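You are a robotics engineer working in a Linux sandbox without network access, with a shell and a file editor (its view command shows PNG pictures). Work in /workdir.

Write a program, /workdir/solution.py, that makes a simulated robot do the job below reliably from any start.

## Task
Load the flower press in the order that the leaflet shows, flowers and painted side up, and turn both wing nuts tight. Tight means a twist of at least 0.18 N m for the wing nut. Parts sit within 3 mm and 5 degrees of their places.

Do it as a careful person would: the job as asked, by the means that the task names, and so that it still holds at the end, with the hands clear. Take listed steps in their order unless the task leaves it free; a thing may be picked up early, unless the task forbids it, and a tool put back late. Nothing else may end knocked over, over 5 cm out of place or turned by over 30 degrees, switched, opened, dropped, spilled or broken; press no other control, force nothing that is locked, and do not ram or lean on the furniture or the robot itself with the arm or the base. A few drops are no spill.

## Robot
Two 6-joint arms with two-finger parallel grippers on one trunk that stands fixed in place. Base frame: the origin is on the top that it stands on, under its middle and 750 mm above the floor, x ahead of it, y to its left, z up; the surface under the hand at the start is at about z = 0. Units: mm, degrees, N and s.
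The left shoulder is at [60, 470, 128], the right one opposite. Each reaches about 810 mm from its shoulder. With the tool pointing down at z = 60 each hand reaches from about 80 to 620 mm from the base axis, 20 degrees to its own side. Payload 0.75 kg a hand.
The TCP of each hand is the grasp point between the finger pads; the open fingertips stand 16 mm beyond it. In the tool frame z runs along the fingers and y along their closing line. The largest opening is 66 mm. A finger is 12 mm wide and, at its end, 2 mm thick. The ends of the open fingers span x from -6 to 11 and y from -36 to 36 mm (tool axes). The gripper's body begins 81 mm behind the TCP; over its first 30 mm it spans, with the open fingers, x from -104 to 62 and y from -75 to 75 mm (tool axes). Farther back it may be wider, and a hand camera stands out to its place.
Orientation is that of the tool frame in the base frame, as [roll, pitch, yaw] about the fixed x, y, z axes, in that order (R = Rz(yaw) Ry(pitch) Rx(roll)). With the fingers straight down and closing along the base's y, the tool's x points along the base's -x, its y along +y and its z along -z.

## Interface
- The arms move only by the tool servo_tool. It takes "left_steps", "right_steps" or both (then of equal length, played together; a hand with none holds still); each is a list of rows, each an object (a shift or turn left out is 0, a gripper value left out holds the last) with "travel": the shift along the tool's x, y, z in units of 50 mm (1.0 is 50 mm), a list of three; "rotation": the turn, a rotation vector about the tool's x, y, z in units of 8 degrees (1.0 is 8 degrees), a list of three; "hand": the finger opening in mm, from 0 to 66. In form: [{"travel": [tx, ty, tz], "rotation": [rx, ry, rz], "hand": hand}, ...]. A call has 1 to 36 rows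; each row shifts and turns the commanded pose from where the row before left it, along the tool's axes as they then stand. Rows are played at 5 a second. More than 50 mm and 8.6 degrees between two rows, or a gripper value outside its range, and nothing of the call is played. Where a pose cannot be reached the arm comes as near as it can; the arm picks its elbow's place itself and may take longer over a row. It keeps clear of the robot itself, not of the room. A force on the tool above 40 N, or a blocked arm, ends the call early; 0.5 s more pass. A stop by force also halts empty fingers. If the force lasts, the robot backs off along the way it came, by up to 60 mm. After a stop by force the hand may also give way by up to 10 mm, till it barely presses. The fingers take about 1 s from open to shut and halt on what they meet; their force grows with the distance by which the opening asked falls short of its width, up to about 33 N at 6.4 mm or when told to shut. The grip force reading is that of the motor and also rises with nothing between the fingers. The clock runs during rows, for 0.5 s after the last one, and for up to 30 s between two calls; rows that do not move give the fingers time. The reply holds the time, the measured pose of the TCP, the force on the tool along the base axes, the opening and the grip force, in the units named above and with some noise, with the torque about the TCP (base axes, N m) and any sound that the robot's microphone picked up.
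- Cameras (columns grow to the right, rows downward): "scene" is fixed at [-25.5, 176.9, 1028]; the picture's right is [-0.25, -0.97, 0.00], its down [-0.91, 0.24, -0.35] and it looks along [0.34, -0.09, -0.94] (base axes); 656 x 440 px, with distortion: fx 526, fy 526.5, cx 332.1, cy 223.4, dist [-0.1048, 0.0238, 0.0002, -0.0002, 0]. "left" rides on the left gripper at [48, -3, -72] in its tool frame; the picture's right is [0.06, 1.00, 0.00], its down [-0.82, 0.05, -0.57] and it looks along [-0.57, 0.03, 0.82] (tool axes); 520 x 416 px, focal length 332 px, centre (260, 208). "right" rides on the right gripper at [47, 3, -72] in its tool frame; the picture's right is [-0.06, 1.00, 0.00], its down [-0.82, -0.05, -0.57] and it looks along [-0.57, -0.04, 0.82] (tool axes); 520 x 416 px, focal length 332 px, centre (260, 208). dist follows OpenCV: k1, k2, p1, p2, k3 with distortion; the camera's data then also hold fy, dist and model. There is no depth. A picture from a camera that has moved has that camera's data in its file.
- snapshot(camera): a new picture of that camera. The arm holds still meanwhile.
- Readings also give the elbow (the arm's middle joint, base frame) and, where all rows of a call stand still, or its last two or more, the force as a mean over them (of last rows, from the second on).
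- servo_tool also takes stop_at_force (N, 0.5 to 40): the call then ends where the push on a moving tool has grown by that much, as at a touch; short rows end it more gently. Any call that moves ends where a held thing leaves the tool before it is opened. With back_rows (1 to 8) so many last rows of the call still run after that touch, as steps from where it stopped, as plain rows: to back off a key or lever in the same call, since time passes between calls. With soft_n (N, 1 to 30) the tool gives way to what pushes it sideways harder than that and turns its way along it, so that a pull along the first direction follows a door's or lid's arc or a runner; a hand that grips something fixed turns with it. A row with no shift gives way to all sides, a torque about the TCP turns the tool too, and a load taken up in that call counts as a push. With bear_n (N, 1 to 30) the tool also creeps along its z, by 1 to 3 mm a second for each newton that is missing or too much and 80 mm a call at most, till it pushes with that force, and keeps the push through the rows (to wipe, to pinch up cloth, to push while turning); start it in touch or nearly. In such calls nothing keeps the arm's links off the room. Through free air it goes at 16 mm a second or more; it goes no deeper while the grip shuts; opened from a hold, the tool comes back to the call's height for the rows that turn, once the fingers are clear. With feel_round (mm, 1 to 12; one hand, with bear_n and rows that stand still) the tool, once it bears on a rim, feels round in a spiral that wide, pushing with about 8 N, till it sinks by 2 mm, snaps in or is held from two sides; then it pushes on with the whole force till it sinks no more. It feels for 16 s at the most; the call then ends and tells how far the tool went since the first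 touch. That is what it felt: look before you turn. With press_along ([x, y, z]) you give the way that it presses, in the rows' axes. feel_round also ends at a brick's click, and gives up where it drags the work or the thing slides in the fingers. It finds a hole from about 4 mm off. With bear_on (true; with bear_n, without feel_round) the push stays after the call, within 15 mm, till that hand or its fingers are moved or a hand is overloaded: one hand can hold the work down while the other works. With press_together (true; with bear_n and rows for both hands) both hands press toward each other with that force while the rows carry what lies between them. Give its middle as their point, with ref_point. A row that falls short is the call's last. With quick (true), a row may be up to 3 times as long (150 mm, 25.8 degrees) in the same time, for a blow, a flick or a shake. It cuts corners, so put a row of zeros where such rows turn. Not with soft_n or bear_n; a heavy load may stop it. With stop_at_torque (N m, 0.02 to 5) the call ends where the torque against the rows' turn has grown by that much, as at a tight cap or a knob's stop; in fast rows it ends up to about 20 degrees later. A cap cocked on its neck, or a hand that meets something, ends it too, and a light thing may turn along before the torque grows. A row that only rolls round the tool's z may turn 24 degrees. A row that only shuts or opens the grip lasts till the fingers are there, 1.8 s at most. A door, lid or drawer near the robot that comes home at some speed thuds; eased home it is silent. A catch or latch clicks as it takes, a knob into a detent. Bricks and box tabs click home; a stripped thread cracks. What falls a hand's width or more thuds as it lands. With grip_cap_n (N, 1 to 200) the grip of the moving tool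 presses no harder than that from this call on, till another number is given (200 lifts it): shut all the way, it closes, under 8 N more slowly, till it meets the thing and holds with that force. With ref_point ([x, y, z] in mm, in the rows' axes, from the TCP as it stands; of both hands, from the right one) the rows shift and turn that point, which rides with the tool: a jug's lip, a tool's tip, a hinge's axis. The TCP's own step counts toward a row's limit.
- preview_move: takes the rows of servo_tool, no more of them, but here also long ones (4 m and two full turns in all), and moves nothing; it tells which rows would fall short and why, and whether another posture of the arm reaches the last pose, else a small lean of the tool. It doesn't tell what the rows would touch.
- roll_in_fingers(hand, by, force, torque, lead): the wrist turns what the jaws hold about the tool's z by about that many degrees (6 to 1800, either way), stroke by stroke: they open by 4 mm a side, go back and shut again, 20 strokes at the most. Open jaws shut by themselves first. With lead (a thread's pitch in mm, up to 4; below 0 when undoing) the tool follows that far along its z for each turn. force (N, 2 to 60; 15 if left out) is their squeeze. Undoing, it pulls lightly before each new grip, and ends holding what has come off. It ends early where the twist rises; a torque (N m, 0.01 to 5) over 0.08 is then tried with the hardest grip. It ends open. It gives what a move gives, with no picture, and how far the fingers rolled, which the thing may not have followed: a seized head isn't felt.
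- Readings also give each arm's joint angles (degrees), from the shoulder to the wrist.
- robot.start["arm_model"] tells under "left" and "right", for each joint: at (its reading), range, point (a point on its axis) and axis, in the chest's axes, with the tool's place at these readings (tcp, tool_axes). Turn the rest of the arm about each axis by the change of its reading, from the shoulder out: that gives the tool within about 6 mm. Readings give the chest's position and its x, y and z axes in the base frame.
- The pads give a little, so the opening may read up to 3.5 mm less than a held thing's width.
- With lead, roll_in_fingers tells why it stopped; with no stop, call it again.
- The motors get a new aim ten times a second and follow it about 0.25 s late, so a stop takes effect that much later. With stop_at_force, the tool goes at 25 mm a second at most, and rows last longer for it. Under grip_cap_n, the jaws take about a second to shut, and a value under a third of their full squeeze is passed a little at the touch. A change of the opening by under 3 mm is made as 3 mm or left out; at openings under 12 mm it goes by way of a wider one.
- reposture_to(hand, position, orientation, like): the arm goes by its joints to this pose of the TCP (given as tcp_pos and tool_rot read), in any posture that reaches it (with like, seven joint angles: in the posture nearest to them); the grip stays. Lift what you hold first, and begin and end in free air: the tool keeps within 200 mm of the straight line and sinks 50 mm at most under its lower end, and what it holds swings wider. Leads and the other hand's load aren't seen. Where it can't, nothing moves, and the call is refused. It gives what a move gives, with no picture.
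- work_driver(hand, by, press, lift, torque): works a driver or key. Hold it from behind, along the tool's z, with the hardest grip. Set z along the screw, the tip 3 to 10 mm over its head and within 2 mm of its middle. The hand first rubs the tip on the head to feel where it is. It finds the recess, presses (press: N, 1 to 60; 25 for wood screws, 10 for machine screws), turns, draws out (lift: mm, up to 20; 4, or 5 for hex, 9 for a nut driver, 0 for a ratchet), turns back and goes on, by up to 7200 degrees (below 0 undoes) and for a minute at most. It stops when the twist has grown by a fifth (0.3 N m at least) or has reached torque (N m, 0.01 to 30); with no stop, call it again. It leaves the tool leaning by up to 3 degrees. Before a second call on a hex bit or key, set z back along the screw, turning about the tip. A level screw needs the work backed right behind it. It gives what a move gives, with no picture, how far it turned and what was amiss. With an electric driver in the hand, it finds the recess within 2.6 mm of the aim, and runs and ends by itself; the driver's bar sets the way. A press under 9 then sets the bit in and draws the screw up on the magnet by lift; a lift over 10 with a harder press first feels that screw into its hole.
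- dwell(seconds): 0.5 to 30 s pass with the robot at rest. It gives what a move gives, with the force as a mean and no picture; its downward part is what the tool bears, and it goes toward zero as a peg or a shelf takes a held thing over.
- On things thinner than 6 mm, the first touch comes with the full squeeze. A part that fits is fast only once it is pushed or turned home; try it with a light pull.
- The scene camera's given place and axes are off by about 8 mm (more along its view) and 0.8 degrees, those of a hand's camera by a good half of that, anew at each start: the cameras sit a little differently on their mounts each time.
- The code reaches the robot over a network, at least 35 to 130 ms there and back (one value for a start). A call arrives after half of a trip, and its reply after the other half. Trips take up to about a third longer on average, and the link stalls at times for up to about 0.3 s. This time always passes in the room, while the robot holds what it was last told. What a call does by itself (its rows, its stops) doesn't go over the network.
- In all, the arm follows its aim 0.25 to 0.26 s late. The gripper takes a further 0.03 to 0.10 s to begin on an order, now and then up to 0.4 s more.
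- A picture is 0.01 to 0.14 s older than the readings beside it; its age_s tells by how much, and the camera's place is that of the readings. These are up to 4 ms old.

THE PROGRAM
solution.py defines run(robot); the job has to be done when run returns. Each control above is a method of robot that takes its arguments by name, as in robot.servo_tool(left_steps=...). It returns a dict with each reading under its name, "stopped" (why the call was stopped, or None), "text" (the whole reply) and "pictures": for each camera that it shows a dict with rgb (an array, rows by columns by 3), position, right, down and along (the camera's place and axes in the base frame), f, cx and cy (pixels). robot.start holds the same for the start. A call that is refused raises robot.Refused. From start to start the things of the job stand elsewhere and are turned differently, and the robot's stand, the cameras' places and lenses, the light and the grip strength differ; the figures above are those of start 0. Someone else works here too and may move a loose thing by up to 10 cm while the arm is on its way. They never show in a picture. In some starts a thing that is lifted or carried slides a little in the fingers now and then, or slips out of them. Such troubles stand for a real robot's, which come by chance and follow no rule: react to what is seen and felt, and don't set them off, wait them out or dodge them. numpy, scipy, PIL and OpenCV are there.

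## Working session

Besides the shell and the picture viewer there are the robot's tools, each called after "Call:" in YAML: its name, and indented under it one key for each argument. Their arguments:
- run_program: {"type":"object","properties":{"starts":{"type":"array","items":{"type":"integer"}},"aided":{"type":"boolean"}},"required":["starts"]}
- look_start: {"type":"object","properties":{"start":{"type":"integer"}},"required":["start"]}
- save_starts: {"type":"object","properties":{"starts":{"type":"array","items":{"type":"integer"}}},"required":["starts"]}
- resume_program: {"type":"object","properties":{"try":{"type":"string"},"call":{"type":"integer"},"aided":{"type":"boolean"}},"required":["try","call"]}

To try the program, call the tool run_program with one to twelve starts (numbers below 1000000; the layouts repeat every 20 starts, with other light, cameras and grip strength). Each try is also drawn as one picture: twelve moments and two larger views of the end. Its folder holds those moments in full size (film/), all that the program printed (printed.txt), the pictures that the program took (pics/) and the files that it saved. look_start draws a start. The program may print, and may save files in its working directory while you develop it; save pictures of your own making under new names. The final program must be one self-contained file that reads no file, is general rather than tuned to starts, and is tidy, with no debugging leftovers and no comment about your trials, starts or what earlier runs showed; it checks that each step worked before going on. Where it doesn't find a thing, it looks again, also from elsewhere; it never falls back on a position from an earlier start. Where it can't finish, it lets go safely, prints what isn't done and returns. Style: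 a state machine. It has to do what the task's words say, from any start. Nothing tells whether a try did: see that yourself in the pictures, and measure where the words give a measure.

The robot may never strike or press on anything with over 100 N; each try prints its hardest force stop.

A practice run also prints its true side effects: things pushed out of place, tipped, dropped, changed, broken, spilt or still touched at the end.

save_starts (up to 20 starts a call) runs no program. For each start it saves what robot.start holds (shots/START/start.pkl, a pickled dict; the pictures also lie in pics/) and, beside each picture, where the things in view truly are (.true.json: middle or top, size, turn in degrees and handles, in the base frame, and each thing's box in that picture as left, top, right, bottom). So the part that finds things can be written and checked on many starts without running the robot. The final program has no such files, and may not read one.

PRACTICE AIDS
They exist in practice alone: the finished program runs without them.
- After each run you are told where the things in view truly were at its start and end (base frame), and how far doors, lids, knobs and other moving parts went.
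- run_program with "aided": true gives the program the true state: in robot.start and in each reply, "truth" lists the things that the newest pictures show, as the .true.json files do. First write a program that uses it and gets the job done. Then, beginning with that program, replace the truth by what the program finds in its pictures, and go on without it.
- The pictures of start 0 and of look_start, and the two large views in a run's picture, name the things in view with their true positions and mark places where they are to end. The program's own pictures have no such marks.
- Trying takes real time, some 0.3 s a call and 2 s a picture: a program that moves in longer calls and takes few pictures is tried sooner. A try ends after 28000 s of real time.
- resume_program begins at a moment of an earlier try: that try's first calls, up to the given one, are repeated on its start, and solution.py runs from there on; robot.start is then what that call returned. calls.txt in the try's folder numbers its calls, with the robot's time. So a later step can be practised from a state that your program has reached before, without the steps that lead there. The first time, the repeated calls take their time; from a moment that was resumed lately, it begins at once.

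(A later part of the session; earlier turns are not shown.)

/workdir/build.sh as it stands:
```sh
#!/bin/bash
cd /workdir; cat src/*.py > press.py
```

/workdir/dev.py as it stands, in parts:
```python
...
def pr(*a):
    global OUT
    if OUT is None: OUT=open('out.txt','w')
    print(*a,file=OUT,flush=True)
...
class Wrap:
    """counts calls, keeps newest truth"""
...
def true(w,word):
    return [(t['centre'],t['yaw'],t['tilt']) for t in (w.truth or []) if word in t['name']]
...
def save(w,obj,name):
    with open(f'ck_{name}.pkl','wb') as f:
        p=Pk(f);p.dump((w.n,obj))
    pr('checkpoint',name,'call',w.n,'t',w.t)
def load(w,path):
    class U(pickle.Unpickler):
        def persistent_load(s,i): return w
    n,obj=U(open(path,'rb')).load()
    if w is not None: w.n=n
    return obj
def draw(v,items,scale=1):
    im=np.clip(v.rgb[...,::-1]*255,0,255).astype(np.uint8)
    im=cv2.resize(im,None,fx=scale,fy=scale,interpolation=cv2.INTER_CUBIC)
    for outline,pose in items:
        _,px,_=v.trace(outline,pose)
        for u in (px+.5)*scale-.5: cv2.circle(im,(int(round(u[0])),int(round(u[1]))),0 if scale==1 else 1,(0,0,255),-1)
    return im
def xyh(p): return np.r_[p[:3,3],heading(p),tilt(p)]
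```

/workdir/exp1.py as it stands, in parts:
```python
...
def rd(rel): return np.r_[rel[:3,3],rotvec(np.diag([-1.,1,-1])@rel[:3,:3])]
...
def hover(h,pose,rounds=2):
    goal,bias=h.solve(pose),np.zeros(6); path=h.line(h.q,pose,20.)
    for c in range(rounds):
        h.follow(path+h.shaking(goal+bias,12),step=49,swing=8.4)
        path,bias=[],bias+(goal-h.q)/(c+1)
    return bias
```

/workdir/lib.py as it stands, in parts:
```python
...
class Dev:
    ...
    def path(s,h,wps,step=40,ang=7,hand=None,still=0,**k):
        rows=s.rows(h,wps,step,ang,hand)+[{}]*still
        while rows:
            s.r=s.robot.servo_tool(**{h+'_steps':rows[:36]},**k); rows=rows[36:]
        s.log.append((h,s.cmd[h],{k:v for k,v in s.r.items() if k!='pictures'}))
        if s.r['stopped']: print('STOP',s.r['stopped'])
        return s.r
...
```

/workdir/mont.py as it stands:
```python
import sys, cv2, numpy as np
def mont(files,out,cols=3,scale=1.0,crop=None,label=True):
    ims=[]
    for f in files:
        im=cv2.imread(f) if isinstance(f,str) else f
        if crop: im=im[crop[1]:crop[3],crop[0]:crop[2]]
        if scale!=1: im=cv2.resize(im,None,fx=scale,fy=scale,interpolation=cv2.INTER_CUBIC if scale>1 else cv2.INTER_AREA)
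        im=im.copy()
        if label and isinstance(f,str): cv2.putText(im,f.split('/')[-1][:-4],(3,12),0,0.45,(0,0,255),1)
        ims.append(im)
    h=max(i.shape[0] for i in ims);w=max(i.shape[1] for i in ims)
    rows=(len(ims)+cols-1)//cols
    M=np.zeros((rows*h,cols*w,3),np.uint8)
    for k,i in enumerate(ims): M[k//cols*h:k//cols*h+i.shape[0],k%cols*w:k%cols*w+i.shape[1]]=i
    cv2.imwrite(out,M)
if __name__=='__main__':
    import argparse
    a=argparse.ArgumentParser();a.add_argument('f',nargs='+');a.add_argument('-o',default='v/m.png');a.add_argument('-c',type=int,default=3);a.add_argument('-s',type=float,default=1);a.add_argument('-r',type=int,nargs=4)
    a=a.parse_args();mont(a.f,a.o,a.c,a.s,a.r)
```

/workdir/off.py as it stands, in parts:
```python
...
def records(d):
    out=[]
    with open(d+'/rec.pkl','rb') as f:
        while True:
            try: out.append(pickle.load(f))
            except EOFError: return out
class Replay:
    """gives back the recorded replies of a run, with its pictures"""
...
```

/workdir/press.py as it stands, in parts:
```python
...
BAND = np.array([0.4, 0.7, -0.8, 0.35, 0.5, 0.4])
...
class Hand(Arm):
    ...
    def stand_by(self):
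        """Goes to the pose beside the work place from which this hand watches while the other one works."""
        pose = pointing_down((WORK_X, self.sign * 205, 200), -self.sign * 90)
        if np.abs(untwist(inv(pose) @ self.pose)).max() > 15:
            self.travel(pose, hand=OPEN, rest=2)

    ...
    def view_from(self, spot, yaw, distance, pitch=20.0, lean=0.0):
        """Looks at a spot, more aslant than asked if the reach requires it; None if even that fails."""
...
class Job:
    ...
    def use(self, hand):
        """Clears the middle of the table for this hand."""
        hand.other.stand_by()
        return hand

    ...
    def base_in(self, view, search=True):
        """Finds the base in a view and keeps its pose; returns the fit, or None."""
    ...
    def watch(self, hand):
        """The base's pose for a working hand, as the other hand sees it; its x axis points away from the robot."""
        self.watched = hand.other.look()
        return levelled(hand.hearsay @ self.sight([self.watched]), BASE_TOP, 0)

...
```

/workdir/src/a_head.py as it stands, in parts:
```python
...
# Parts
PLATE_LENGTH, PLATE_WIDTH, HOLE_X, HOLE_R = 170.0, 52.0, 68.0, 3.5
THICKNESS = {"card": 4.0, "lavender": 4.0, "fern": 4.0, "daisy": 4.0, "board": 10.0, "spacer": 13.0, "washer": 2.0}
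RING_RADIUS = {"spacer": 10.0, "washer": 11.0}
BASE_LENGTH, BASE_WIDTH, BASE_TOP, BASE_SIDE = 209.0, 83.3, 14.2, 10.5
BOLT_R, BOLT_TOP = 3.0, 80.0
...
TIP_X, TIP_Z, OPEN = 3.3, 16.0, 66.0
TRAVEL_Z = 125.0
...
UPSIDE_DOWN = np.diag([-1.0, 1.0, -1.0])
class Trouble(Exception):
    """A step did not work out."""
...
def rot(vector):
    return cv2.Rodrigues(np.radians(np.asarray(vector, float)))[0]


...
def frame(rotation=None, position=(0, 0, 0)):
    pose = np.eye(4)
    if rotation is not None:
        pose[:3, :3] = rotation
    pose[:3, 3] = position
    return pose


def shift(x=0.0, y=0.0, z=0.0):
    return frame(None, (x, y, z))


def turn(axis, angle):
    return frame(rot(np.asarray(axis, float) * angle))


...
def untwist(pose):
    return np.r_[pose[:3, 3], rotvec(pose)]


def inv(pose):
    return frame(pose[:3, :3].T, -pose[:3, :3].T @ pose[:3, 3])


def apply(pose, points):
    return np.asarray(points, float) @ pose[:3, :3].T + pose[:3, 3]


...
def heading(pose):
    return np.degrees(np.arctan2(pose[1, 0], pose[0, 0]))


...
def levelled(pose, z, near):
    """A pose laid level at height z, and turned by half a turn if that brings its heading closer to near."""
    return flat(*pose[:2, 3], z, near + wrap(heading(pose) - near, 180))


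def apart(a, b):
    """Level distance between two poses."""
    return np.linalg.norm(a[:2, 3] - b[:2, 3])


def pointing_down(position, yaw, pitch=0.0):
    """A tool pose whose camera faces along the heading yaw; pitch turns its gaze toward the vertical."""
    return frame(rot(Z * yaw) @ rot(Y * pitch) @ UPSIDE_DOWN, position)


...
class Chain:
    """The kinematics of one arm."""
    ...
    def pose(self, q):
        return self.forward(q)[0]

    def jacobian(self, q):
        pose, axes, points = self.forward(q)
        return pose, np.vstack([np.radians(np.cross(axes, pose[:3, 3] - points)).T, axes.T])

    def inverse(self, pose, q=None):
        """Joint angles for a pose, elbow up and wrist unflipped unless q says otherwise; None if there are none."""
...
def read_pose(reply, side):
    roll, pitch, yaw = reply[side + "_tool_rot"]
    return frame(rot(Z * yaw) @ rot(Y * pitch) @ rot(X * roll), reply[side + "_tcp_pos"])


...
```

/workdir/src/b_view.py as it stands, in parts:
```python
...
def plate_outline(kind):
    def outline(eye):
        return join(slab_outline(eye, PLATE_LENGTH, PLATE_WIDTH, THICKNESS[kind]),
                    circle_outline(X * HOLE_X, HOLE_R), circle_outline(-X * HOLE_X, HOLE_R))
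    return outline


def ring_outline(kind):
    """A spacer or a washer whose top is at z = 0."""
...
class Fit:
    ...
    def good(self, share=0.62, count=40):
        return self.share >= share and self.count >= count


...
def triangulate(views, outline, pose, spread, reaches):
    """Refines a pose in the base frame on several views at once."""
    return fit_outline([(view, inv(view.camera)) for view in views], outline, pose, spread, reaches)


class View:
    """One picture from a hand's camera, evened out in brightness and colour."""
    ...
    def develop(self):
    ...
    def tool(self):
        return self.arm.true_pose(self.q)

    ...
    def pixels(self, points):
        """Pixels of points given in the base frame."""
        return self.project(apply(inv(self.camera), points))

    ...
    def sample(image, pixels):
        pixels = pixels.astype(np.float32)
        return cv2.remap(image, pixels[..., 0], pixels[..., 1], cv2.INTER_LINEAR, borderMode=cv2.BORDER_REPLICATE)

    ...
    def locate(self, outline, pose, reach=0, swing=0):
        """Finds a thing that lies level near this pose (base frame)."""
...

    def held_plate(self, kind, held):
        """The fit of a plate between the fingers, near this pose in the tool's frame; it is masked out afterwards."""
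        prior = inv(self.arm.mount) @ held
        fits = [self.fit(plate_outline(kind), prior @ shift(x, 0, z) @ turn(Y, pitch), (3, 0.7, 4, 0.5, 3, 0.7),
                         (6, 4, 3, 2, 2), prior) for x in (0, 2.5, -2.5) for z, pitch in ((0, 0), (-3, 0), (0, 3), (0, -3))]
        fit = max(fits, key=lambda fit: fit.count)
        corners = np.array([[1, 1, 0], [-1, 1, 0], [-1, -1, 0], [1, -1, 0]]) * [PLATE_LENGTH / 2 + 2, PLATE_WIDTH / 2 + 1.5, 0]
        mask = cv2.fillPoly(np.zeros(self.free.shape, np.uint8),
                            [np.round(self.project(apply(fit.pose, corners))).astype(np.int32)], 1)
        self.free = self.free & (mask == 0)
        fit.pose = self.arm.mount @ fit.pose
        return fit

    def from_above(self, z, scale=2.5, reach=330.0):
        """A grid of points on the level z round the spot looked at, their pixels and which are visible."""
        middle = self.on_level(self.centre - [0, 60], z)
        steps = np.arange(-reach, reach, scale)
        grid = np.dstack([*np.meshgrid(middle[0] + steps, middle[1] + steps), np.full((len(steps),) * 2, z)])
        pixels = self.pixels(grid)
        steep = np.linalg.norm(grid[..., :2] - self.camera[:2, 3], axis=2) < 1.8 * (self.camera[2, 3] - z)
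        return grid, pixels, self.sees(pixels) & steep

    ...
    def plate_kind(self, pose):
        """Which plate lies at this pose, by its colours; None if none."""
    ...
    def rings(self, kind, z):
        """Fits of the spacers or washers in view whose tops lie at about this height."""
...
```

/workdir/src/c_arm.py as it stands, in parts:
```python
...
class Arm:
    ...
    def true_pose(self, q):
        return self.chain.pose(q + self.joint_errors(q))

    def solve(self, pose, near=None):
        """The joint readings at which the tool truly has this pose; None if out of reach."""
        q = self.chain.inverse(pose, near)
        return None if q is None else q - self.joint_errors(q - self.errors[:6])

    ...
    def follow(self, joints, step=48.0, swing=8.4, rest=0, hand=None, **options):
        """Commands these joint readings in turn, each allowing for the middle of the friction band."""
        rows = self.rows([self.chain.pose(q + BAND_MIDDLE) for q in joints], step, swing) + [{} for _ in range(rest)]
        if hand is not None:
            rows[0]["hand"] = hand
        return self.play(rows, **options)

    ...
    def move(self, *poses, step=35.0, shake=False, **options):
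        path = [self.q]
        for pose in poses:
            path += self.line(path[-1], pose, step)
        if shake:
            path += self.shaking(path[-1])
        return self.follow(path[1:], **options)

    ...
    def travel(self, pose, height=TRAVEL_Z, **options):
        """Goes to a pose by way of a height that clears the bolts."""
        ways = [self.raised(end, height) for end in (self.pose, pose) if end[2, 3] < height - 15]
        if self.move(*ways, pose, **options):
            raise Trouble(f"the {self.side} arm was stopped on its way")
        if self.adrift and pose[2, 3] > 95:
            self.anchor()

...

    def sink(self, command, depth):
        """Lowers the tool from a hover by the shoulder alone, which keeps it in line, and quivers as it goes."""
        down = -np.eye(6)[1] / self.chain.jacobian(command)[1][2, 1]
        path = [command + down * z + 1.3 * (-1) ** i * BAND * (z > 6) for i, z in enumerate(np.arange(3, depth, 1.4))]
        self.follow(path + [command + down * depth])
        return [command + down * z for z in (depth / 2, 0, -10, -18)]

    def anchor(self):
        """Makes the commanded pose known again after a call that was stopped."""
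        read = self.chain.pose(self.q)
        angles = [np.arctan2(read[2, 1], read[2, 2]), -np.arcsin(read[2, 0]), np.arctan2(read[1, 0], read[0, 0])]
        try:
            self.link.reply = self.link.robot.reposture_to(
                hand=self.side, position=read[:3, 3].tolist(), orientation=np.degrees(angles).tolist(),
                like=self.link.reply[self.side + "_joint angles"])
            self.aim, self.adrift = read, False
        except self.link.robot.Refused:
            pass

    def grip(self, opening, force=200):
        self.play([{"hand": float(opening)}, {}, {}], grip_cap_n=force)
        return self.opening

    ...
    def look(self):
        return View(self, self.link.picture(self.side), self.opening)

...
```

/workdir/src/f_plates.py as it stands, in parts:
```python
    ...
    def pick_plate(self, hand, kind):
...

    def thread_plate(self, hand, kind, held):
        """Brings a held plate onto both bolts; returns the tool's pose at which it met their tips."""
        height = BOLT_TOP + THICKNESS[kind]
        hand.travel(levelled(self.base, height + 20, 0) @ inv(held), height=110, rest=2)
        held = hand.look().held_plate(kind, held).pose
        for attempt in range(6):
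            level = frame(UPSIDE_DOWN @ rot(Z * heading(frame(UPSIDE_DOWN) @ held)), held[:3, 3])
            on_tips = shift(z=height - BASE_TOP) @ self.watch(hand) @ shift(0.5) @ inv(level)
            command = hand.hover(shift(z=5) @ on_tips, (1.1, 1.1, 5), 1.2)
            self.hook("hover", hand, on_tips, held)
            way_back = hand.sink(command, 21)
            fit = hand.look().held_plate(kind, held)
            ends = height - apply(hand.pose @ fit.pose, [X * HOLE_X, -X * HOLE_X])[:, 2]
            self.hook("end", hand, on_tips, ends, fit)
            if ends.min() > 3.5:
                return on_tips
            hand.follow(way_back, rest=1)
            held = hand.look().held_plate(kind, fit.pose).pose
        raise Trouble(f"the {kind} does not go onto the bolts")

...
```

View /workdir/v/m.png

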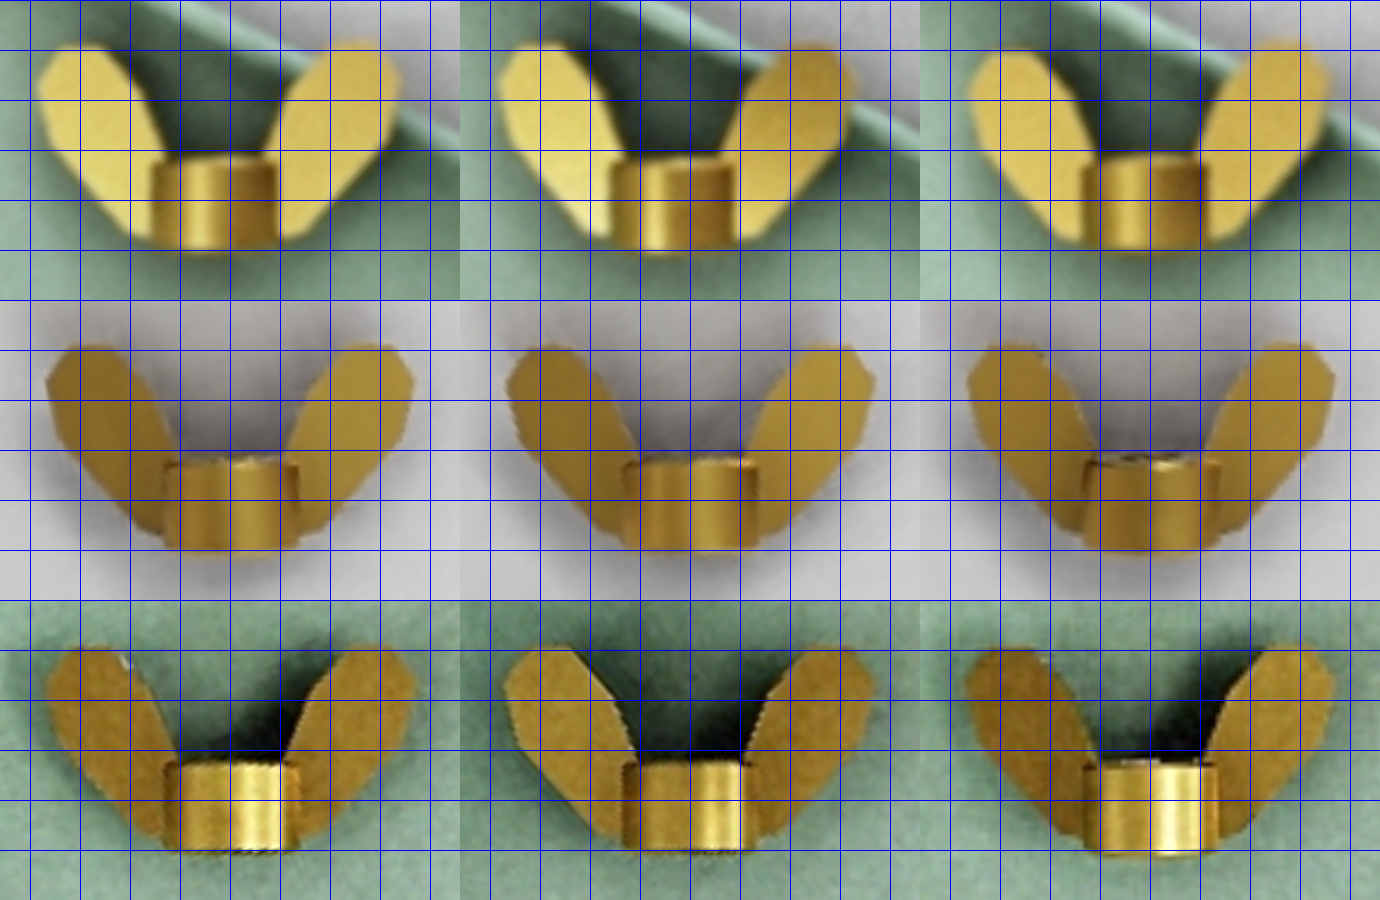

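```bash
cd /workdir
python3 - <<'E'
s=open('src/a_head.py').read()
s=s.replace('RING_RADIUS = {"spacer": 10.0, "washer": 11.0}','RING_RADIUS = {"spacer": 10.0, "washer": 10.87}').replace("68.0, 3.5","68.0, 3.4")
open('src/a_head.py','w').write(s)
s=open('src/b_view.py').read()
a=s.index('    def held_plate('); b=s.index('    def from_above(')
s=s[:a]+'''    def held(self, kind, held):
        """The fit of a part between the fingers, near this pose in the tool's frame."""
        prior = inv(self.arm.mount) @ held
        if kind in RING_RADIUS:
            outline, spread = ring_outline(kind), (3, 0.7, 4, 1, 4, 0.1)
        else:
            outline, spread = plate_outline(kind), (3, 0.7, 4, 0.5, 3, 0.7)
        fits = [self.fit(outline, prior @ shift(x, 0, z) @ turn(Y, pitch), spread, (6, 4, 3, 2, 2), prior)
                for x in (0, 2.5, -2.5) for z, pitch in ((0, 0), (-3, 0), (0, 3), (0, -3))]
        fit = max(fits, key=lambda fit: fit.count)
        fit.pose = self.arm.mount @ fit.pose
        return fit

    def clutter(self, pose, gap):
        """How much there is to see where two fingers would come down beside a part, along the y axis of its pose."""
        xs, ys = np.meshgrid(np.arange(-8, 8.1), np.arange(gap, gap + 9.1))
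        sides = [self.sample(self.lab, self.pixels(apply(pose, np.dstack([xs, s * ys, 0 * xs])))) for s in (1, -1)]
        return sum(np.abs(np.gradient(side, axis=(0, 1))).mean() for side in sides)

'''+s[b:]
open('src/b_view.py','w').write(s)
s=open('src/f_plates.py').read()
a=s.index('    def thread_plate(')
s=s[:a]+'''    def thread(self, hand, kind, held, end=0):
        """Brings a held part onto the bolt at one end (1 or -1), or a plate onto both (0).

        Returns the tool's pose at which the part met the tips.
        """
        height = BOLT_TOP + THICKNESS[kind]
        holes = [0 * X] if end else [X * HOLE_X, -X * HOLE_X]
        hand.travel(levelled(self.base, height + 20, 0) @ shift(end * HOLE_X) @ inv(held), height=110, rest=2)
        for x, y in ((0, 0), (0, 0), (-1, 0), (1, 0), (0, 1), (0, -1), (0, 0)):
            held = hand.look().held(kind, held).pose
            level = frame(UPSIDE_DOWN @ rot(Z * heading(frame(UPSIDE_DOWN) @ held)), held[:3, 3])
            on_tips = self.watch(hand) @ shift(end * HOLE_X + 0.5 + x, y, height - BASE_TOP) @ inv(level)
            command = hand.hover(shift(z=5) @ on_tips, (1.1, 1.1, 5), 0 if end else 1.2)
            self.hook("hover", hand, on_tips, held)
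            way_back = hand.sink(command, 21)
            fit = hand.look().held(kind, held)
            sunk = height - apply(hand.pose @ fit.pose, holes)[:, 2]
            self.hook("end", hand, on_tips, sunk, fit)
            if sunk.min() > 3.5:
                return on_tips
            hand.follow(way_back, rest=1)
        raise Trouble(f"the {kind} does not go onto the bolts")

    def release(self, hand, on_tips, level, opening):
        """Lowers the fingertips along the bolts to this height, lets go and rises."""
        low = shift(z=level + TIP_Z - on_tips[2, 3]) @ on_tips
        hand.move(low, step=8)
        hand.grip(opening)
        hand.move(shift(z=TRAVEL_Z - low[2, 3]) @ low)

    def lay_plate(self, kind):
        hand = self.use(self.left if kind == "card" else self.right)
        on_tips = self.thread(hand, kind, self.pick_plate(hand, kind))
        self.release(hand, on_tips, BASE_TOP + self.stack - 1, OPEN)
        self.stack += THICKNESS[kind]
        hand.stand_by()
        view = hand.look()
        self.base_in(view)
        self.hook("laid", hand, view, kind)

    # Spacers and washers

    def find_ring(self, hand, kind):
        """The pose of a loose spacer or washer, measured from two sides, and a view of it from above."""
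        for x, y in ((320, 410), (450, 400), (320, 280), (480, 250), (200, 280), (320, 130), (330, 540)):
            spot = np.array([x, hand.sign * y, 15])
            view = hand.view_from(spot, hand.outward(spot), 270)
            for rough in sorted(view.rings(kind, 15) if view else [], key=lambda fit: -fit.share):
                if rough.good(0.55, 25):
                    spot = rough.pose[:3, 3]
                    views = [hand.view_from(spot, hand.outward(spot), 170, pitch) for pitch in (-5, 20)]
                    near = [fit.pose for fit in views[-1].rings(kind, 15) if apart(fit.pose, rough.pose) < 12]
                    if near:
                        fit = triangulate(views, ring_outline(kind), shift(*near[0][:3, 3]), (5, 5, 5, 1, 1, 0.1), (9, 6, 4, 3, 3))
                        self.hook("ring", hand, fit, views, kind)
                        if fit.good(0.75, 70):
                            return shift(*fit.pose[:3, 3]), views[-1]
        raise Trouble(f"no loose {kind} is to be seen")

    def pick_ring(self, hand, kind):
        ring, view = self.find_ring(hand, kind)
        radius, outward = RING_RADIUS[kind], hand.outward(ring[:3, 3])
        swing = min(range(-90, 91, 15), key=lambda swing: abs(swing) / 600
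                    + view.clutter(shift(z=-5) @ ring @ turn(Z, outward + swing), radius + 2))
        tips = max(ring[2, 3] - (11 if kind == "spacer" else 9), -1.0)
        grasp = pointing_down((*ring[:2, 3], tips + TIP_Z), outward + swing) @ shift(-TIP_X)
        hand.travel(shift(z=25) @ grasp, height=70, step=25, hand=2 * radius + 12)
        hand.hover(grasp, (1.5, 2, 2))
        held = inv(hand.pose) @ ring
        width = hand.grip(0, 20)
        self.hook("gripped", hand, swing, held, width)
        if abs(width - 2 * radius + 1) > 3:
            raise Trouble(f"the {kind} was missed")
        hand.move(shift(z=25) @ grasp, step=10)
        return frame(UPSIDE_DOWN, held[:3, 3] * [1, 0, 1])

    def lay_ring(self, kind, end):
        hand = self.use(self.left if kind == "spacer" else self.right)
        on_tips = self.thread(hand, kind, self.pick_ring(hand, kind), end)
        self.release(hand, on_tips, BASE_TOP + self.stack + (3 if kind == "spacer" else 7), 36)
        self.covered[end < 0] += THICKNESS[kind]
        self.hook("ringed", hand, kind, end)
'''
open('src/f_plates.py','w').write(s)
E
./build.sh
cat > hk.py <<'E'
from exp1 import *
import traceback
ORDER=['card','lavender','card','fern','card','daisy','card','board']
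def hooks(w,J):
    def hook(what,h,*a):
        if what=='hover':
            on,held=a; pr('  hover',round(w.t),untwist(inv(shift(z=5)@on)@h.pose)[[0,1,2,5]],'held',rd(held))
        elif what=='end':
            on,ends,fit=a; pr('  end',ends,round(fit.share,2),fit.count,rd(fit.pose))
        elif what=='laid':
            v,kind=a
            p=shift(z=J.stack)@J.base
            f=v.locate(plate_outline(kind),p); 
            pr('laid',kind,round(w.t),untwist(inv(p)@f.pose)[:3],round(f.share,2),f.count,v.plate_kind(p),xyh(J.base))
        elif what=='ring':
            f,vs,kind=a; pr('ring',xyh(f.pose),round(f.share,2),f.count,[t[0] for t in true(w,kind)])
        elif what=='gripped':
            pr('gripped',a[0],a[1][:3,3],a[2])
        elif what=='ringed':
            h.look(); pr('ringed',round(w.t),[t for t in true(w,a[0])],true(w,'base'))
        else: pr(what,round(w.t),*a)
    Job.hook=staticmethod(hook)
def guarded(f):
    def run(robot):
        try: f(robot)
        except Exception: pr(traceback.format_exc())
    return run
E
cat > solution.py <<'E'
import sys; sys.path.insert(0,'/workdir')
from hk import *
@guarded
def run(robot):
    w=Wrap(robot); J=load(w,'/workdir/runs/019_start6/ck_plates.pkl'); hooks(w,J); J.link.reply=robot.start if 'left_tcp_pos' in robot.start else J.link.reply
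    for kind in ('spacer','washer'):
        for end in (1,-1): J.lay_ring(kind,end)
    J.left.stand_by(); J.right.stand_by(); J.left.look()
    save(w,J,'rings')
E
```

```text
(no output)
```

Call:
resume_program:
  try: "019_start6"
  call: 224
  aided: true

```text
start 6: the program ran to its end; ended at 484 s after 12 calls; force stops 0; side effects: press spacer is still touched; picture: runs/021_start6/film.png
truly, at the start (base frame, mm): flower press base middle [274.0, 21.0, 41.0], turned -9.0 degrees; corrugated card middle [221.0, 338.0, 16.0], turned -90.0 degrees; lavender blotter middle [390.0, -215.0, 16.0], turned -93.0 degrees; corrugated card middle [295.0, 335.0, 16.0], turned -91.0 degrees; fern blotter middle [241.0, -211.0, 16.0], turned -92.0 degrees; corrugated card middle [371.0, 333.0, 16.0], turned -92.0 degrees; daisy blotter middle [315.0, -213.0, 16.0], turned -91.0 degrees; corrugated card middle [445.0, 331.0, 16.0], turned -93.0 degrees; painted top board middle [464.0, -217.0, 19.0], turned -92.0 degrees; bobbin spacer middle [336.0, 476.0, 12.0], turned 67.0 degrees; washer middle [239.0, -341.0, 15.0], turned -92.0 degrees; bobbin spacer middle [379.0, 490.0, 12.0], turned 179.0 degrees; washer middle [294.0, -342.0, 15.0], turned -92.0 degrees; wing nut middle [369.0, -342.0, 15.0], turned -12.0 degrees; wing nut middle [556.0, -272.0, 6.0], turned -34.0 degrees; blotter tray middle [352.0, -249.0, 9.0], turned -92.0 degrees
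truly, at the end (base frame, mm): flower press base middle [276.0, 12.0, 41.0], turned -1.0 degrees; corrugated card middle [276.0, 12.0, 18.0], turned -1.0 degrees; lavender blotter middle [277.0, 13.0, 22.0], turned 179.0 degrees; corrugated card middle [277.0, 12.0, 26.0], turned -1.0 degrees; fern blotter middle [277.0, 12.0, 30.0], turned 179.0 degrees; corrugated card middle [277.0, 12.0, 34.0], turned -1.0 degrees; daisy blotter middle [277.0, 12.0, 37.0], turned 179.0 degrees; corrugated card middle [277.0, 11.0, 41.0], turned -1.0 degrees; painted top board middle [277.0, 13.0, 48.0], turned 179.0 degrees; bobbin spacer middle [339.0, 477.0, 14.0], turned 1.0 degrees; washer middle [240.0, -342.0, 15.0], turned -92.0 degrees; bobbin spacer middle [380.0, 491.0, 12.0], turned 179.0 degrees; washer middle [295.0, -343.0, 15.0], turned -92.0 degrees; wing nut middle [556.0, -272.0, 6.0], turned -34.0 degrees; card tray middle [335.0, 371.0, 7.0], turned -91.0 degrees; blotter tray middle [352.0, -250.0, 9.0], turned -92.0 degrees
```

```bash
cd /workdir; d=$(ls -d runs/* | tail -1); echo $d; cat $d/out.txt
```

```text
runs/021_start6
ring [331.52 476.77  18.39  -0.01   1.33] 1.0 136.0 [[336.0, 478.0, 12.0], [380.0, 492.0, 12.0]]
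gripped 0 [ 3.27 -0.32  4.81] 12.6
Traceback (most recent call last):
  File "/workdir/hk.py", line 25, in run
    try: f(robot)
         ~^^^^^^^
  File "solution.py", line 7, in run
    for end in (1,-1): J.lay_ring(kind,end)
                       ~~~~~~~~~~^^^^^^^^^^
  File "/workdir/press.py", line 1177, in lay_ring
    on_tips = self.thread(hand, kind, self.pick_ring(hand, kind), end)
                                      ~~~~~~~~~~~~~~^^^^^^^^^^^^
  File "/workdir/press.py", line 1171, in pick_ring
    raise Trouble(f"the {kind} was missed")
press.Trouble: the spacer was missed
```

```bash
cd /workdir && ls runs/021_start6/pics | tail -8; ls runs/021_start6/film; python3 - <<'E'
import cv2,glob,numpy as np
f=sorted(glob.glob('/workdir/runs/021_start6/pics/*left.png'))[-2]
a=cv2.resize(cv2.imread(f)[60:220,120:400],None,fx=3,fy=3,interpolation=cv2.INTER_CUBIC)
g=sorted(glob.glob('/workdir/runs/021_start6/film/*'))[-1]
b=cv2.imread(g); b=cv2.resize(b,None,fx=480/b.shape[0],fy=480/b.shape[0])
cv2.imwrite('/workdir/v/m.png',np.hstack([a,b]))
E
```

```text
265_left.json
265_left.png
267_left.json
267_left.png
270_left.json
270_left.png
272_left.json
272_left.png
00_0s.png
01_27s.png
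02_51s.png
03_73s.png
04_99s.png
05_130s.png
06_168s.png
07_211s.png
08_267s.png
09_314s.png
10_392s.png
11_484s.png
```

View /workdir/v/m.png

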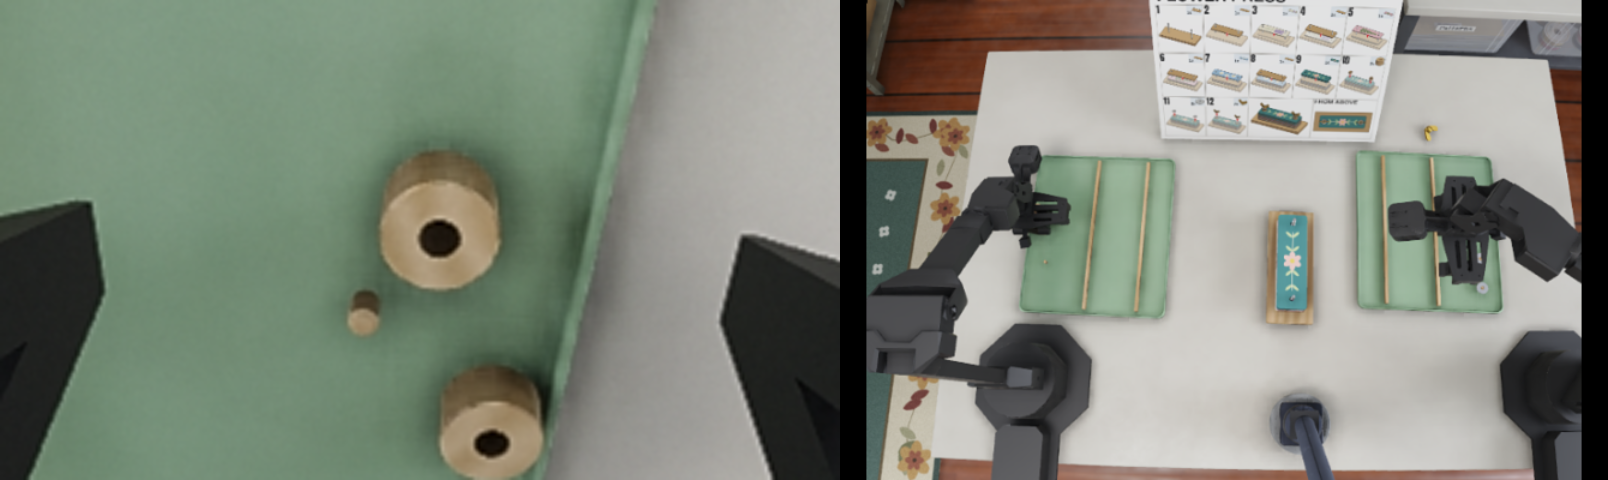

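View /workdir/runs/021_start6/film.png

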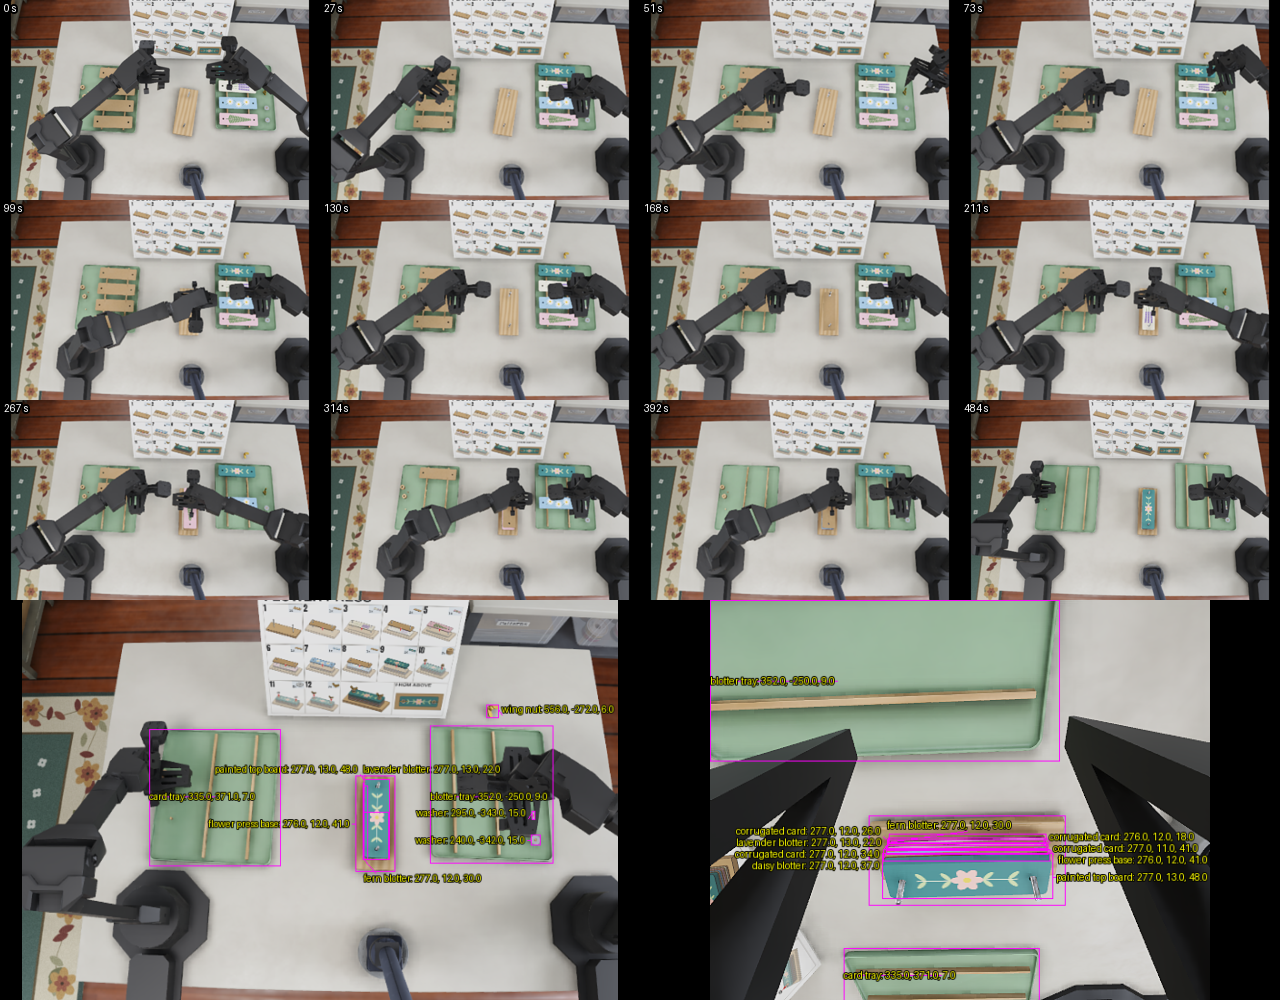

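```bash
cd /workdir && python3 - <<'E'
from off import *
for n,k,r in records('runs/021_start6')[-5:]:
    if n=='servo_tool':
        print(len(k['left_steps']),[s.get('hand') for s in k['left_steps'] if 'hand' in s],{a:b for a,b in k.items() if 'steps' not in a},r['time_s'],r['left_tcp_pos'],r['left_tool_rot'],r['left_wrist_force'],r['left_gripper_width'],r['left_finger_force'],r['stopped'])
print(r['text'][:1500])
E
python3 - <<'E'
import cv2,glob,numpy as np
f=sorted(glob.glob('/workdir/runs/021_start6/pics/*left.png'))[-1]
cv2.imwrite('/workdir/v/m.png',cv2.imread(f))
E
```

```text
16 [] {} 472.1 [340.5, 472.3, 22.0] [179.2, 1.4, 179.5] [0.4, 1.0, 0.1] 32.0 0.2 None
14 [] {} 475.5 [337.8, 476.9, 23.1] [178.3, 1.3, 179.5] [2.8, -0.4, -1.3] 32.0 0.1 None
14 [] {} 478.9 [338.3, 478.4, 21.9] [178.2, 1.3, 179.2] [1.8, 0.4, -4.1] 32.0 0.0 None
14 [] {} 482.4 [339.7, 477.8, 22.7] [178.2, 1.4, 179.4] [-0.8, 0.6, -3.6] 32.0 0.1 None
3 [0.0] {'grip_cap_n': 20} 484.4 [339.8, 477.3, 22.8] [178.2, 1.4, 179.4] [0.2, -0.4, -0.4] 12.6 17.4 None
time_s: 484.4
left_tcp_pos: [339.8, 477.3, 22.8]
left_tool_rot: [178.2, 1.4, 179.4]
left_wrist_force: [0.2, -0.4, -0.4]
left_mean force: [0.55, 0.29, -0.99]
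left_wrist_torque: [-0.01, -0.12, 0.03]
left_gripper_width: 12.6
left_finger_force: 17.4
left_joint angles: [-0.2, -0.5, 0.0, 133.9, -2.4, 45.2, 0.8]
left_elbow: [117.0, 470.0, 428.9]
right_tcp_pos: [267.9, -204.5, 200.5]
right_tool_rot: [179.3, 0.4, -91.8]
right_wrist_force: [1.3, 1.2, -0.2]
right_mean force: [1.02, 1.18, -0.46]
right_wrist_torque: [-0.01, -0.12, 0.0]
right_gripper_width: 65.9
right_finger_force: 0.0
right_joint angles: [51.5, -3.8, 0.0, 99.8, 0.8, 84.2, -36.8]
right_elbow: [84.0, -439.1, 431.0]
left joints allow a turn about the tool's z of: [170.0, -170.0]
chest position: [-0.1, 0.0, 127.9]
chest axes: [[1.0, 0.0, 0.0], [0.0, 1.0, 0.0], [0.0, 0.0, 1.0]]
```

```bash
cd /workdir && cat > t12.py <<'E'
from off import *
rows=[]
for s in (0,1,9,10,11,12,15,16):
    d=f'runs/020_start{s}'; start=pickle.load(open(d+'/start.pkl','rb'))
    ch={k:Chain(start,k) for k in ('left','right')}; aim={k:ch[k].tool.copy() for k in ch}; qc={k:ch[k].home.copy() for k in ch}
    for n,k,r in records(d):
        if n!='servo_tool': continue
        for side in ch:
            if side+'_steps' not in k: continue
            path=[qc[side]]
            for row in k[side+'_steps']:
                if 'travel' not in row: continue
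                aim[side]=aim[side]@frame(rot(np.array(row['rotation'])*8),np.array(row['travel'])*50)
                path.append(ch[side].inverse(aim[side],path[-1]))
            qc[side]=path[-1]
            q=ch[side].inverse(read_pose(r,side),np.array(r[side+'_joint angles'])[Chain.MOVING])
            if len(path)>2 and 'travel' not in k[side+'_steps'][-1]:
                rows.append((s,side=='left',*(path[-1]-path[-2]),*(path[-1]-q),np.linalg.norm(ch[side].pose(q)[:2,3]-ch[side].shoulder[:2])))
a=np.array(rows); print(len(a))
for j in range(6):
    d,e=a[:,2+j],a[:,8+j]
    print(j,*[f'{n}: {np.median(e[m]):.2f}±{e[m].std():.2f}({m.sum()})' for n,m in (('--',d<-2),('-',(d<-.4)&(d>-2)),('+',(d>.4)&(d<2)),('++',d>2))])
    if j in (1,2):
        for lo,hi in ((0,300),(300,400),(400,700)):
            r=(a[:,-1]>lo)&(a[:,-1]<hi); print('    r',lo,*[f'{np.median(e[m&r]):.2f}±{e[m&r].std():.2f}' for m in (d<-.4,d>.4)])
E
python3 t12.py 2>&1 | grep -v Warn
```

```text
  return _methods._mean(a, axis=axis, dtype=dtype,
  ret = ret.dtype.type(ret / rcount)
  ret = _var(a, axis=axis, dtype=dtype, out=out, ddof=ddof,
  arrmean = um.true_divide(arrmean, div, out=arrmean,
  ret = ret.dtype.type(ret / rcount)
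247
0 --: 0.13±0.21(20) -: 0.16±0.17(44) +: 0.15±0.14(39) ++: 0.05±0.16(20)
1 --: -0.37±0.07(3) -: -0.46±0.22(54) +: 0.42±0.27(95) ++: 0.38±0.30(65)
    r 0 -0.40±0.18 0.53±0.35
    r 300 -0.45±0.22 0.42±0.20
    r 400 nan±nan 0.16±0.35
2 --: -0.44±0.58(49) -: -0.56±0.25(39) +: 0.16±0.22(83) ++: 0.18±0.29(68)
    r 0 nan±nan 0.16±0.24
    r 300 -0.54±0.30 0.18±0.26
    r 400 -0.30±0.74 0.04±0.25
3 --: -0.36±0.16(29) -: -0.50±0.19(36) +: 0.02±0.29(34) ++: -0.17±0.36(23)
4 --: -0.05±0.21(93) -: -0.11±0.18(55) +: 0.35±0.18(32) ++: 0.26±0.32(40)
5 --: -0.15±0.25(80) -: 0.47±0.26(13) +: 0.33±0.27(26) ++: 0.44±0.26(56)
```

```bash
cd /workdir && python3 - <<'E'
s=open('src/c_arm.py').read()
a=s.index('    def sink(self'); b=s.index('    def anchor(self')
s=s[:a]+'''    def down(self, q):
        """The turn of the shoulder alone that lowers the tool by a millimetre; the other joints stay put in it."""
        return -np.eye(6)[1] / self.chain.jacobian(q)[1][2, 1]

    def sink(self, command, depth):
        """Lowers the tool from a hover, quivering; returns the joint commands for the way back."""
        down = self.down(command)
        path = [command + down * z + 1.3 * (-1) ** i * BAND * (z > 6) for i, z in enumerate(np.arange(3, depth, 1.4))]
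        self.follow(path + [command + down * depth])
        return [command + down * z for z in (depth / 2, 0, -10, -18)]

    def touch_down(self, pose, rise, within):
        """Lines up this far above a pose and lowers the tool into it; returns how far it stays above."""
        goal = self.solve(pose)
        down = self.down(goal)
        command = self.hover(self.true_pose(goal - rise * down), within)
        depth = 0.5 / abs(down[1])
        for _ in range(3):
            left = (self.pose - pose)[2, 3]
            if left < 0.7:
                break
            self.follow([command + down * (depth + way) for way in np.linspace(0, left, 2 + int(left / 5))], rest=1)
            depth += min(left, 4.0) if left < rise / 2 else left
        return (self.pose - pose)[2, 3]

'''+s[b:]
open('src/c_arm.py','w').write(s)
s=open('src/f_plates.py').read()
a=s.index('        tips = max(ring[2, 3]'); b=s.index('        held = inv(hand.pose) @ ring')
s=s[:a]+'''        floor = max(ring[2, 3] - (13 if kind == "spacer" else 11), -1.0)
        grasp = pointing_down((*ring[:2, 3], floor + TIP_Z), outward + swing) @ shift(-TIP_X)
        hand.travel(shift(z=30) @ grasp, height=70, step=25, hand=2 * radius + 16)
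        self.hook("down", hand, hand.touch_down(grasp, 21, (1.5, 2, 5)))
'''+s[b:]
s=s.replace('(3 if kind == "spacer" else 7)','(1 if kind == "spacer" else 5)')
open('src/f_plates.py','w').write(s)
E
./build.sh
```

```text
(no output)
```

Call:
resume_program:
  try: "019_start6"
  call: 224
  aided: true

```text
start 6: the program ran to its end; ended at 699 s after 122 calls; force stops 0; side effects: none; picture: runs/022_start6/film.png
truly, at the start (base frame, mm): flower press base middle [274.0, 21.0, 41.0], turned -9.0 degrees; corrugated card middle [221.0, 338.0, 16.0], turned -90.0 degrees; lavender blotter middle [390.0, -215.0, 16.0], turned -93.0 degrees; corrugated card middle [295.0, 335.0, 16.0], turned -91.0 degrees; fern blotter middle [241.0, -211.0, 16.0], turned -92.0 degrees; corrugated card middle [371.0, 333.0, 16.0], turned -92.0 degrees; daisy blotter middle [315.0, -213.0, 16.0], turned -91.0 degrees; corrugated card middle [445.0, 331.0, 16.0], turned -93.0 degrees; painted top board middle [464.0, -217.0, 19.0], turned -92.0 degrees; bobbin spacer middle [336.0, 476.0, 12.0], turned 67.0 degrees; washer middle [239.0, -341.0, 15.0], turned -92.0 degrees; bobbin spacer middle [379.0, 490.0, 12.0], turned 179.0 degrees; washer middle [294.0, -342.0, 15.0], turned -92.0 degrees; wing nut middle [369.0, -342.0, 15.0], turned -12.0 degrees; wing nut middle [556.0, -272.0, 6.0], turned -34.0 degrees; blotter tray middle [352.0, -249.0, 9.0], turned -92.0 degrees
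truly, at the end (base frame, mm): flower press base middle [276.0, 11.0, 41.0], turned 0.0 degrees; corrugated card middle [277.0, 10.0, 18.0], turned 0.0 degrees; lavender blotter middle [277.0, 12.0, 22.0], turned 180.0 degrees; corrugated card middle [277.0, 10.0, 26.0], turned 0.0 degrees; fern blotter middle [277.0, 11.0, 30.0], turned 180.0 degrees; corrugated card middle [277.0, 10.0, 34.0], turned 0.0 degrees; daisy blotter middle [278.0, 11.0, 37.0], turned 180.0 degrees; corrugated card middle [278.0, 9.0, 41.0], turned 0.0 degrees; painted top board middle [277.0, 10.0, 48.0], turned 180.0 degrees; bobbin spacer middle [345.0, 9.0, 60.0], turned 110.0 degrees; washer middle [207.0, 11.0, 79.0], turned 140.0 degrees; bobbin spacer middle [209.0, 12.0, 60.0], turned -94.0 degrees; washer middle [345.0, 11.0, 67.0], turned 152.0 degrees; wing nut middle [369.0, -343.0, 15.0], turned -12.0 degrees; wing nut middle [556.0, -272.0, 6.0], turned -34.0 degrees; blotter tray middle [352.0, -249.0, 9.0], turned -92.0 degrees
```

```bash
cd /workdir; d=$(ls -d runs/* | tail -1); echo $d; cat $d/out.txt
```

```text
runs/022_start6
ring [331.25 476.94  18.41  -0.01   1.39] 1.0 136.0 [[336.0, 478.0, 12.0], [380.0, 492.0, 12.0]]
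down 481 0.664904536718737
gripped -60 [3.43 0.17 3.67] 18.7
  hover 503 [ 1.25 -0.23 -0.36  0.05] held [ 1.27 -0.52  7.13 -0.23  5.03  0.  ]
  end [7.75] 0.83 43.0 [ 1.19 -0.48  7.12 -0.21  5.61 -0.  ]
ringed 510 [([344.0, 10.0, 60.0], 110.0, 0), ([374.0, 489.0, 12.0], 180.0, 0)] [([276.0, 12.0, 41.0], -1.0, 0)]
ring [369.41 488.41  18.59  -0.     0.91] 1.0 136.0 [[344.0, 10.0, 60.0], [374.0, 489.0, 12.0]]
down 537 0.9783331988826021
gripped -90 [ 4.02 -0.77  3.97] 19.0
  hover 549 [-0.39 -0.35  3.64  0.13] held [ 1.92 -0.52  6.99 -0.14  5.38  0.  ]
  end [11.96] 0.85 46.0 [ 1.83 -0.53  7.03 -0.06  5.9  -0.  ]
ringed 556 [([344.0, 9.0, 60.0], 111.0, 0), ([208.0, 11.0, 60.0], -95.0, 0)] [([276.0, 11.0, 41.0], 0.0, 0)]
ring [ 293.25 -343.08   15.52   -0.01    1.38] 0.93 126.0 [[240.0, -342.0, 15.0], [295.0, -343.0, 15.0]]
down 581 0.2261157584788691
gripped 75 [ 3.13 -0.19  5.23] 19.7
  hover 603 [ 0.14 -0.89 -4.35  0.09] held [ 1.74 -0.44  6.88  0.12 -0.96  0.  ]
  end [3.93] 0.84 41.0 [ 2.56 -0.34  5.31 -0.28 -5.05 -0.01]
ringed 612 [([239.0, -341.0, 15.0], -92.0, 0), ([345.0, 11.0, 67.0], 152.0, 0)] [([276.0, 11.0, 41.0], 0.0, 0)]
ring [ 237.71 -341.19   15.94   -0.      1.  ] 0.85 116.0 [[239.0, -341.0, 15.0], [345.0, 11.0, 67.0]]
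down 632 -0.24683962070321286
gripped 60 [4.11 1.28 4.75] 20.5
  hover 655 [-1.22 -0.13 -2.18 -0.07] held [ 2.58 -0.66  8.95 -0.48  2.72  0.  ]
  end [1.23] 0.65 31.0 [ 5.86 -0.42  3.57 -0.5  -1.19  0.02]
  hover 668 [-0.27 -0.19  1.24 -0.14] held [ 6.03 -0.4   3.17 -0.41 -0.03  0.01]
  end [2.89] 0.73 35.0 [ 6.42 -0.46  3.02 -0.5  -6.56  0.03]
  hover 687 [ 0.06  1.24 -6.25  0.  ] held [ 6.55 -0.38  2.59 -0.59 -6.65  0.03]
  end [4.9] 0.79 37.0 [  5.85  -0.62   4.94  -0.7  -11.78   0.05]
ringed 695 [([207.0, 11.0, 79.0], 140.0, 59), ([345.0, 11.0, 67.0], 152.0, 0)] [([276.0, 11.0, 41.0], 0.0, 0)]
checkpoint rings call 346 t 699.1
```

```bash
cd /workdir && cat > t13.py <<'E'
from off import *
import dev
w=Replay('runs/022_start6'); dev.Wrap=Replay
J=load(w,'runs/019_start6/ck_plates.pkl'); J.link.reply=w.start if 'left_tcp_pos' in w.start else J.link.reply
Job.hook=staticmethod(lambda *a:None)
oh=View.held; items=[]
def held(s,kind,h):
    f=oh(s,kind,h); items.append((s,kind,f,w.truth)); return f
View.held=held
ow=Job.watch; ws=[]
def watch(s,h):
    b=ow(s,h); ws.append((s.watched,b,h.pose,w.truth)); return b
Job.watch=watch
for kind in ('spacer','washer'):
    for end in (1,-1): J.lay_ring(kind,end)
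ims=[draw(v,[(ring_outline(k),inv(v.arm.mount)@f.pose)],2)[200:480,380:660] for v,k,f,_ in items]
for v,b,p,_ in ws:
    u=(v.pixels(p[:3,3])).astype(int); ims.append(cv2.resize(draw(v,[])[u[1]-50:u[1]+20,u[0]-35:u[0]+35],None,fx=4,fy=4,interpolation=cv2.INTER_CUBIC))
cv2.imwrite('v/m.png',np.vstack([np.hstack(ims[i:i+6]) for i in (0,6,12)]))
J.link.robot=None; pickle.dump((items,ws),open('ringviews.pkl','wb'))
E
python3 t13.py
```

```text
Traceback (most recent call last):
  File "/workdir/t13.py", line 15, in <module>
    for end in (1,-1): J.lay_ring(kind,end)
                       ~~~~~~~~~~^^^^^^^^^^
  File "/workdir/press.py", line 1195, in lay_ring
    on_tips = self.thread(hand, kind, self.pick_ring(hand, kind), end)
                                      ~~~~~~~~~~~~~~^^^^^^^^^^^^
  File "/workdir/press.py", line 1177, in pick_ring
    ring, view = self.find_ring(hand, kind)
                 ~~~~~~~~~~~~~~^^^^^^^^^^^^
  File "/workdir/press.py", line 1163, in find_ring
    view = hand.view_from(spot, hand.outward(spot), 270)
  File "/workdir/press.py", line 918, in view_from
    self.travel(pose, rest=2)
    ~~~~~~~~~~~^^^^^^^^^^^^^^
  File "/workdir/press.py", line 737, in travel
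    if self.move(*ways, pose, **options):
       ~~~~~~~~~^^^^^^^^^^^^^^^^^^^^^^^^
  File "/workdir/press.py", line 725, in move
    return self.follow(path[1:], **options)
           ~~~~~~~~~~~^^^^^^^^^^^^^^^^^^^^^
  File "/workdir/press.py", line 702, in follow
    return self.play(rows, **options)
           ~~~~~~~~~^^^^^^^^^^^^^^^^^
  File "/workdir/press.py", line 689, in play
    stopped = self.link.servo(**{self.side + "_steps": rows[:36]}, **options)
  File "/workdir/press.py", line 613, in servo
    self.reply = self.robot.servo_tool(**arguments)
                 ~~~~~~~~~~~~~~~~~~~~~^^^^^^^^^^^^^
  File "/workdir/off.py", line 36, in g
    if n!=name: raise End(f'diverged at {s.n}: {name} for {n}')
                ^^^^^^^^^^^^^^^^^^^^^^^^^^^^^^^^^^^^^^^^^^^^^^^
off.End: diverged at 251: servo_tool for snapshot
```

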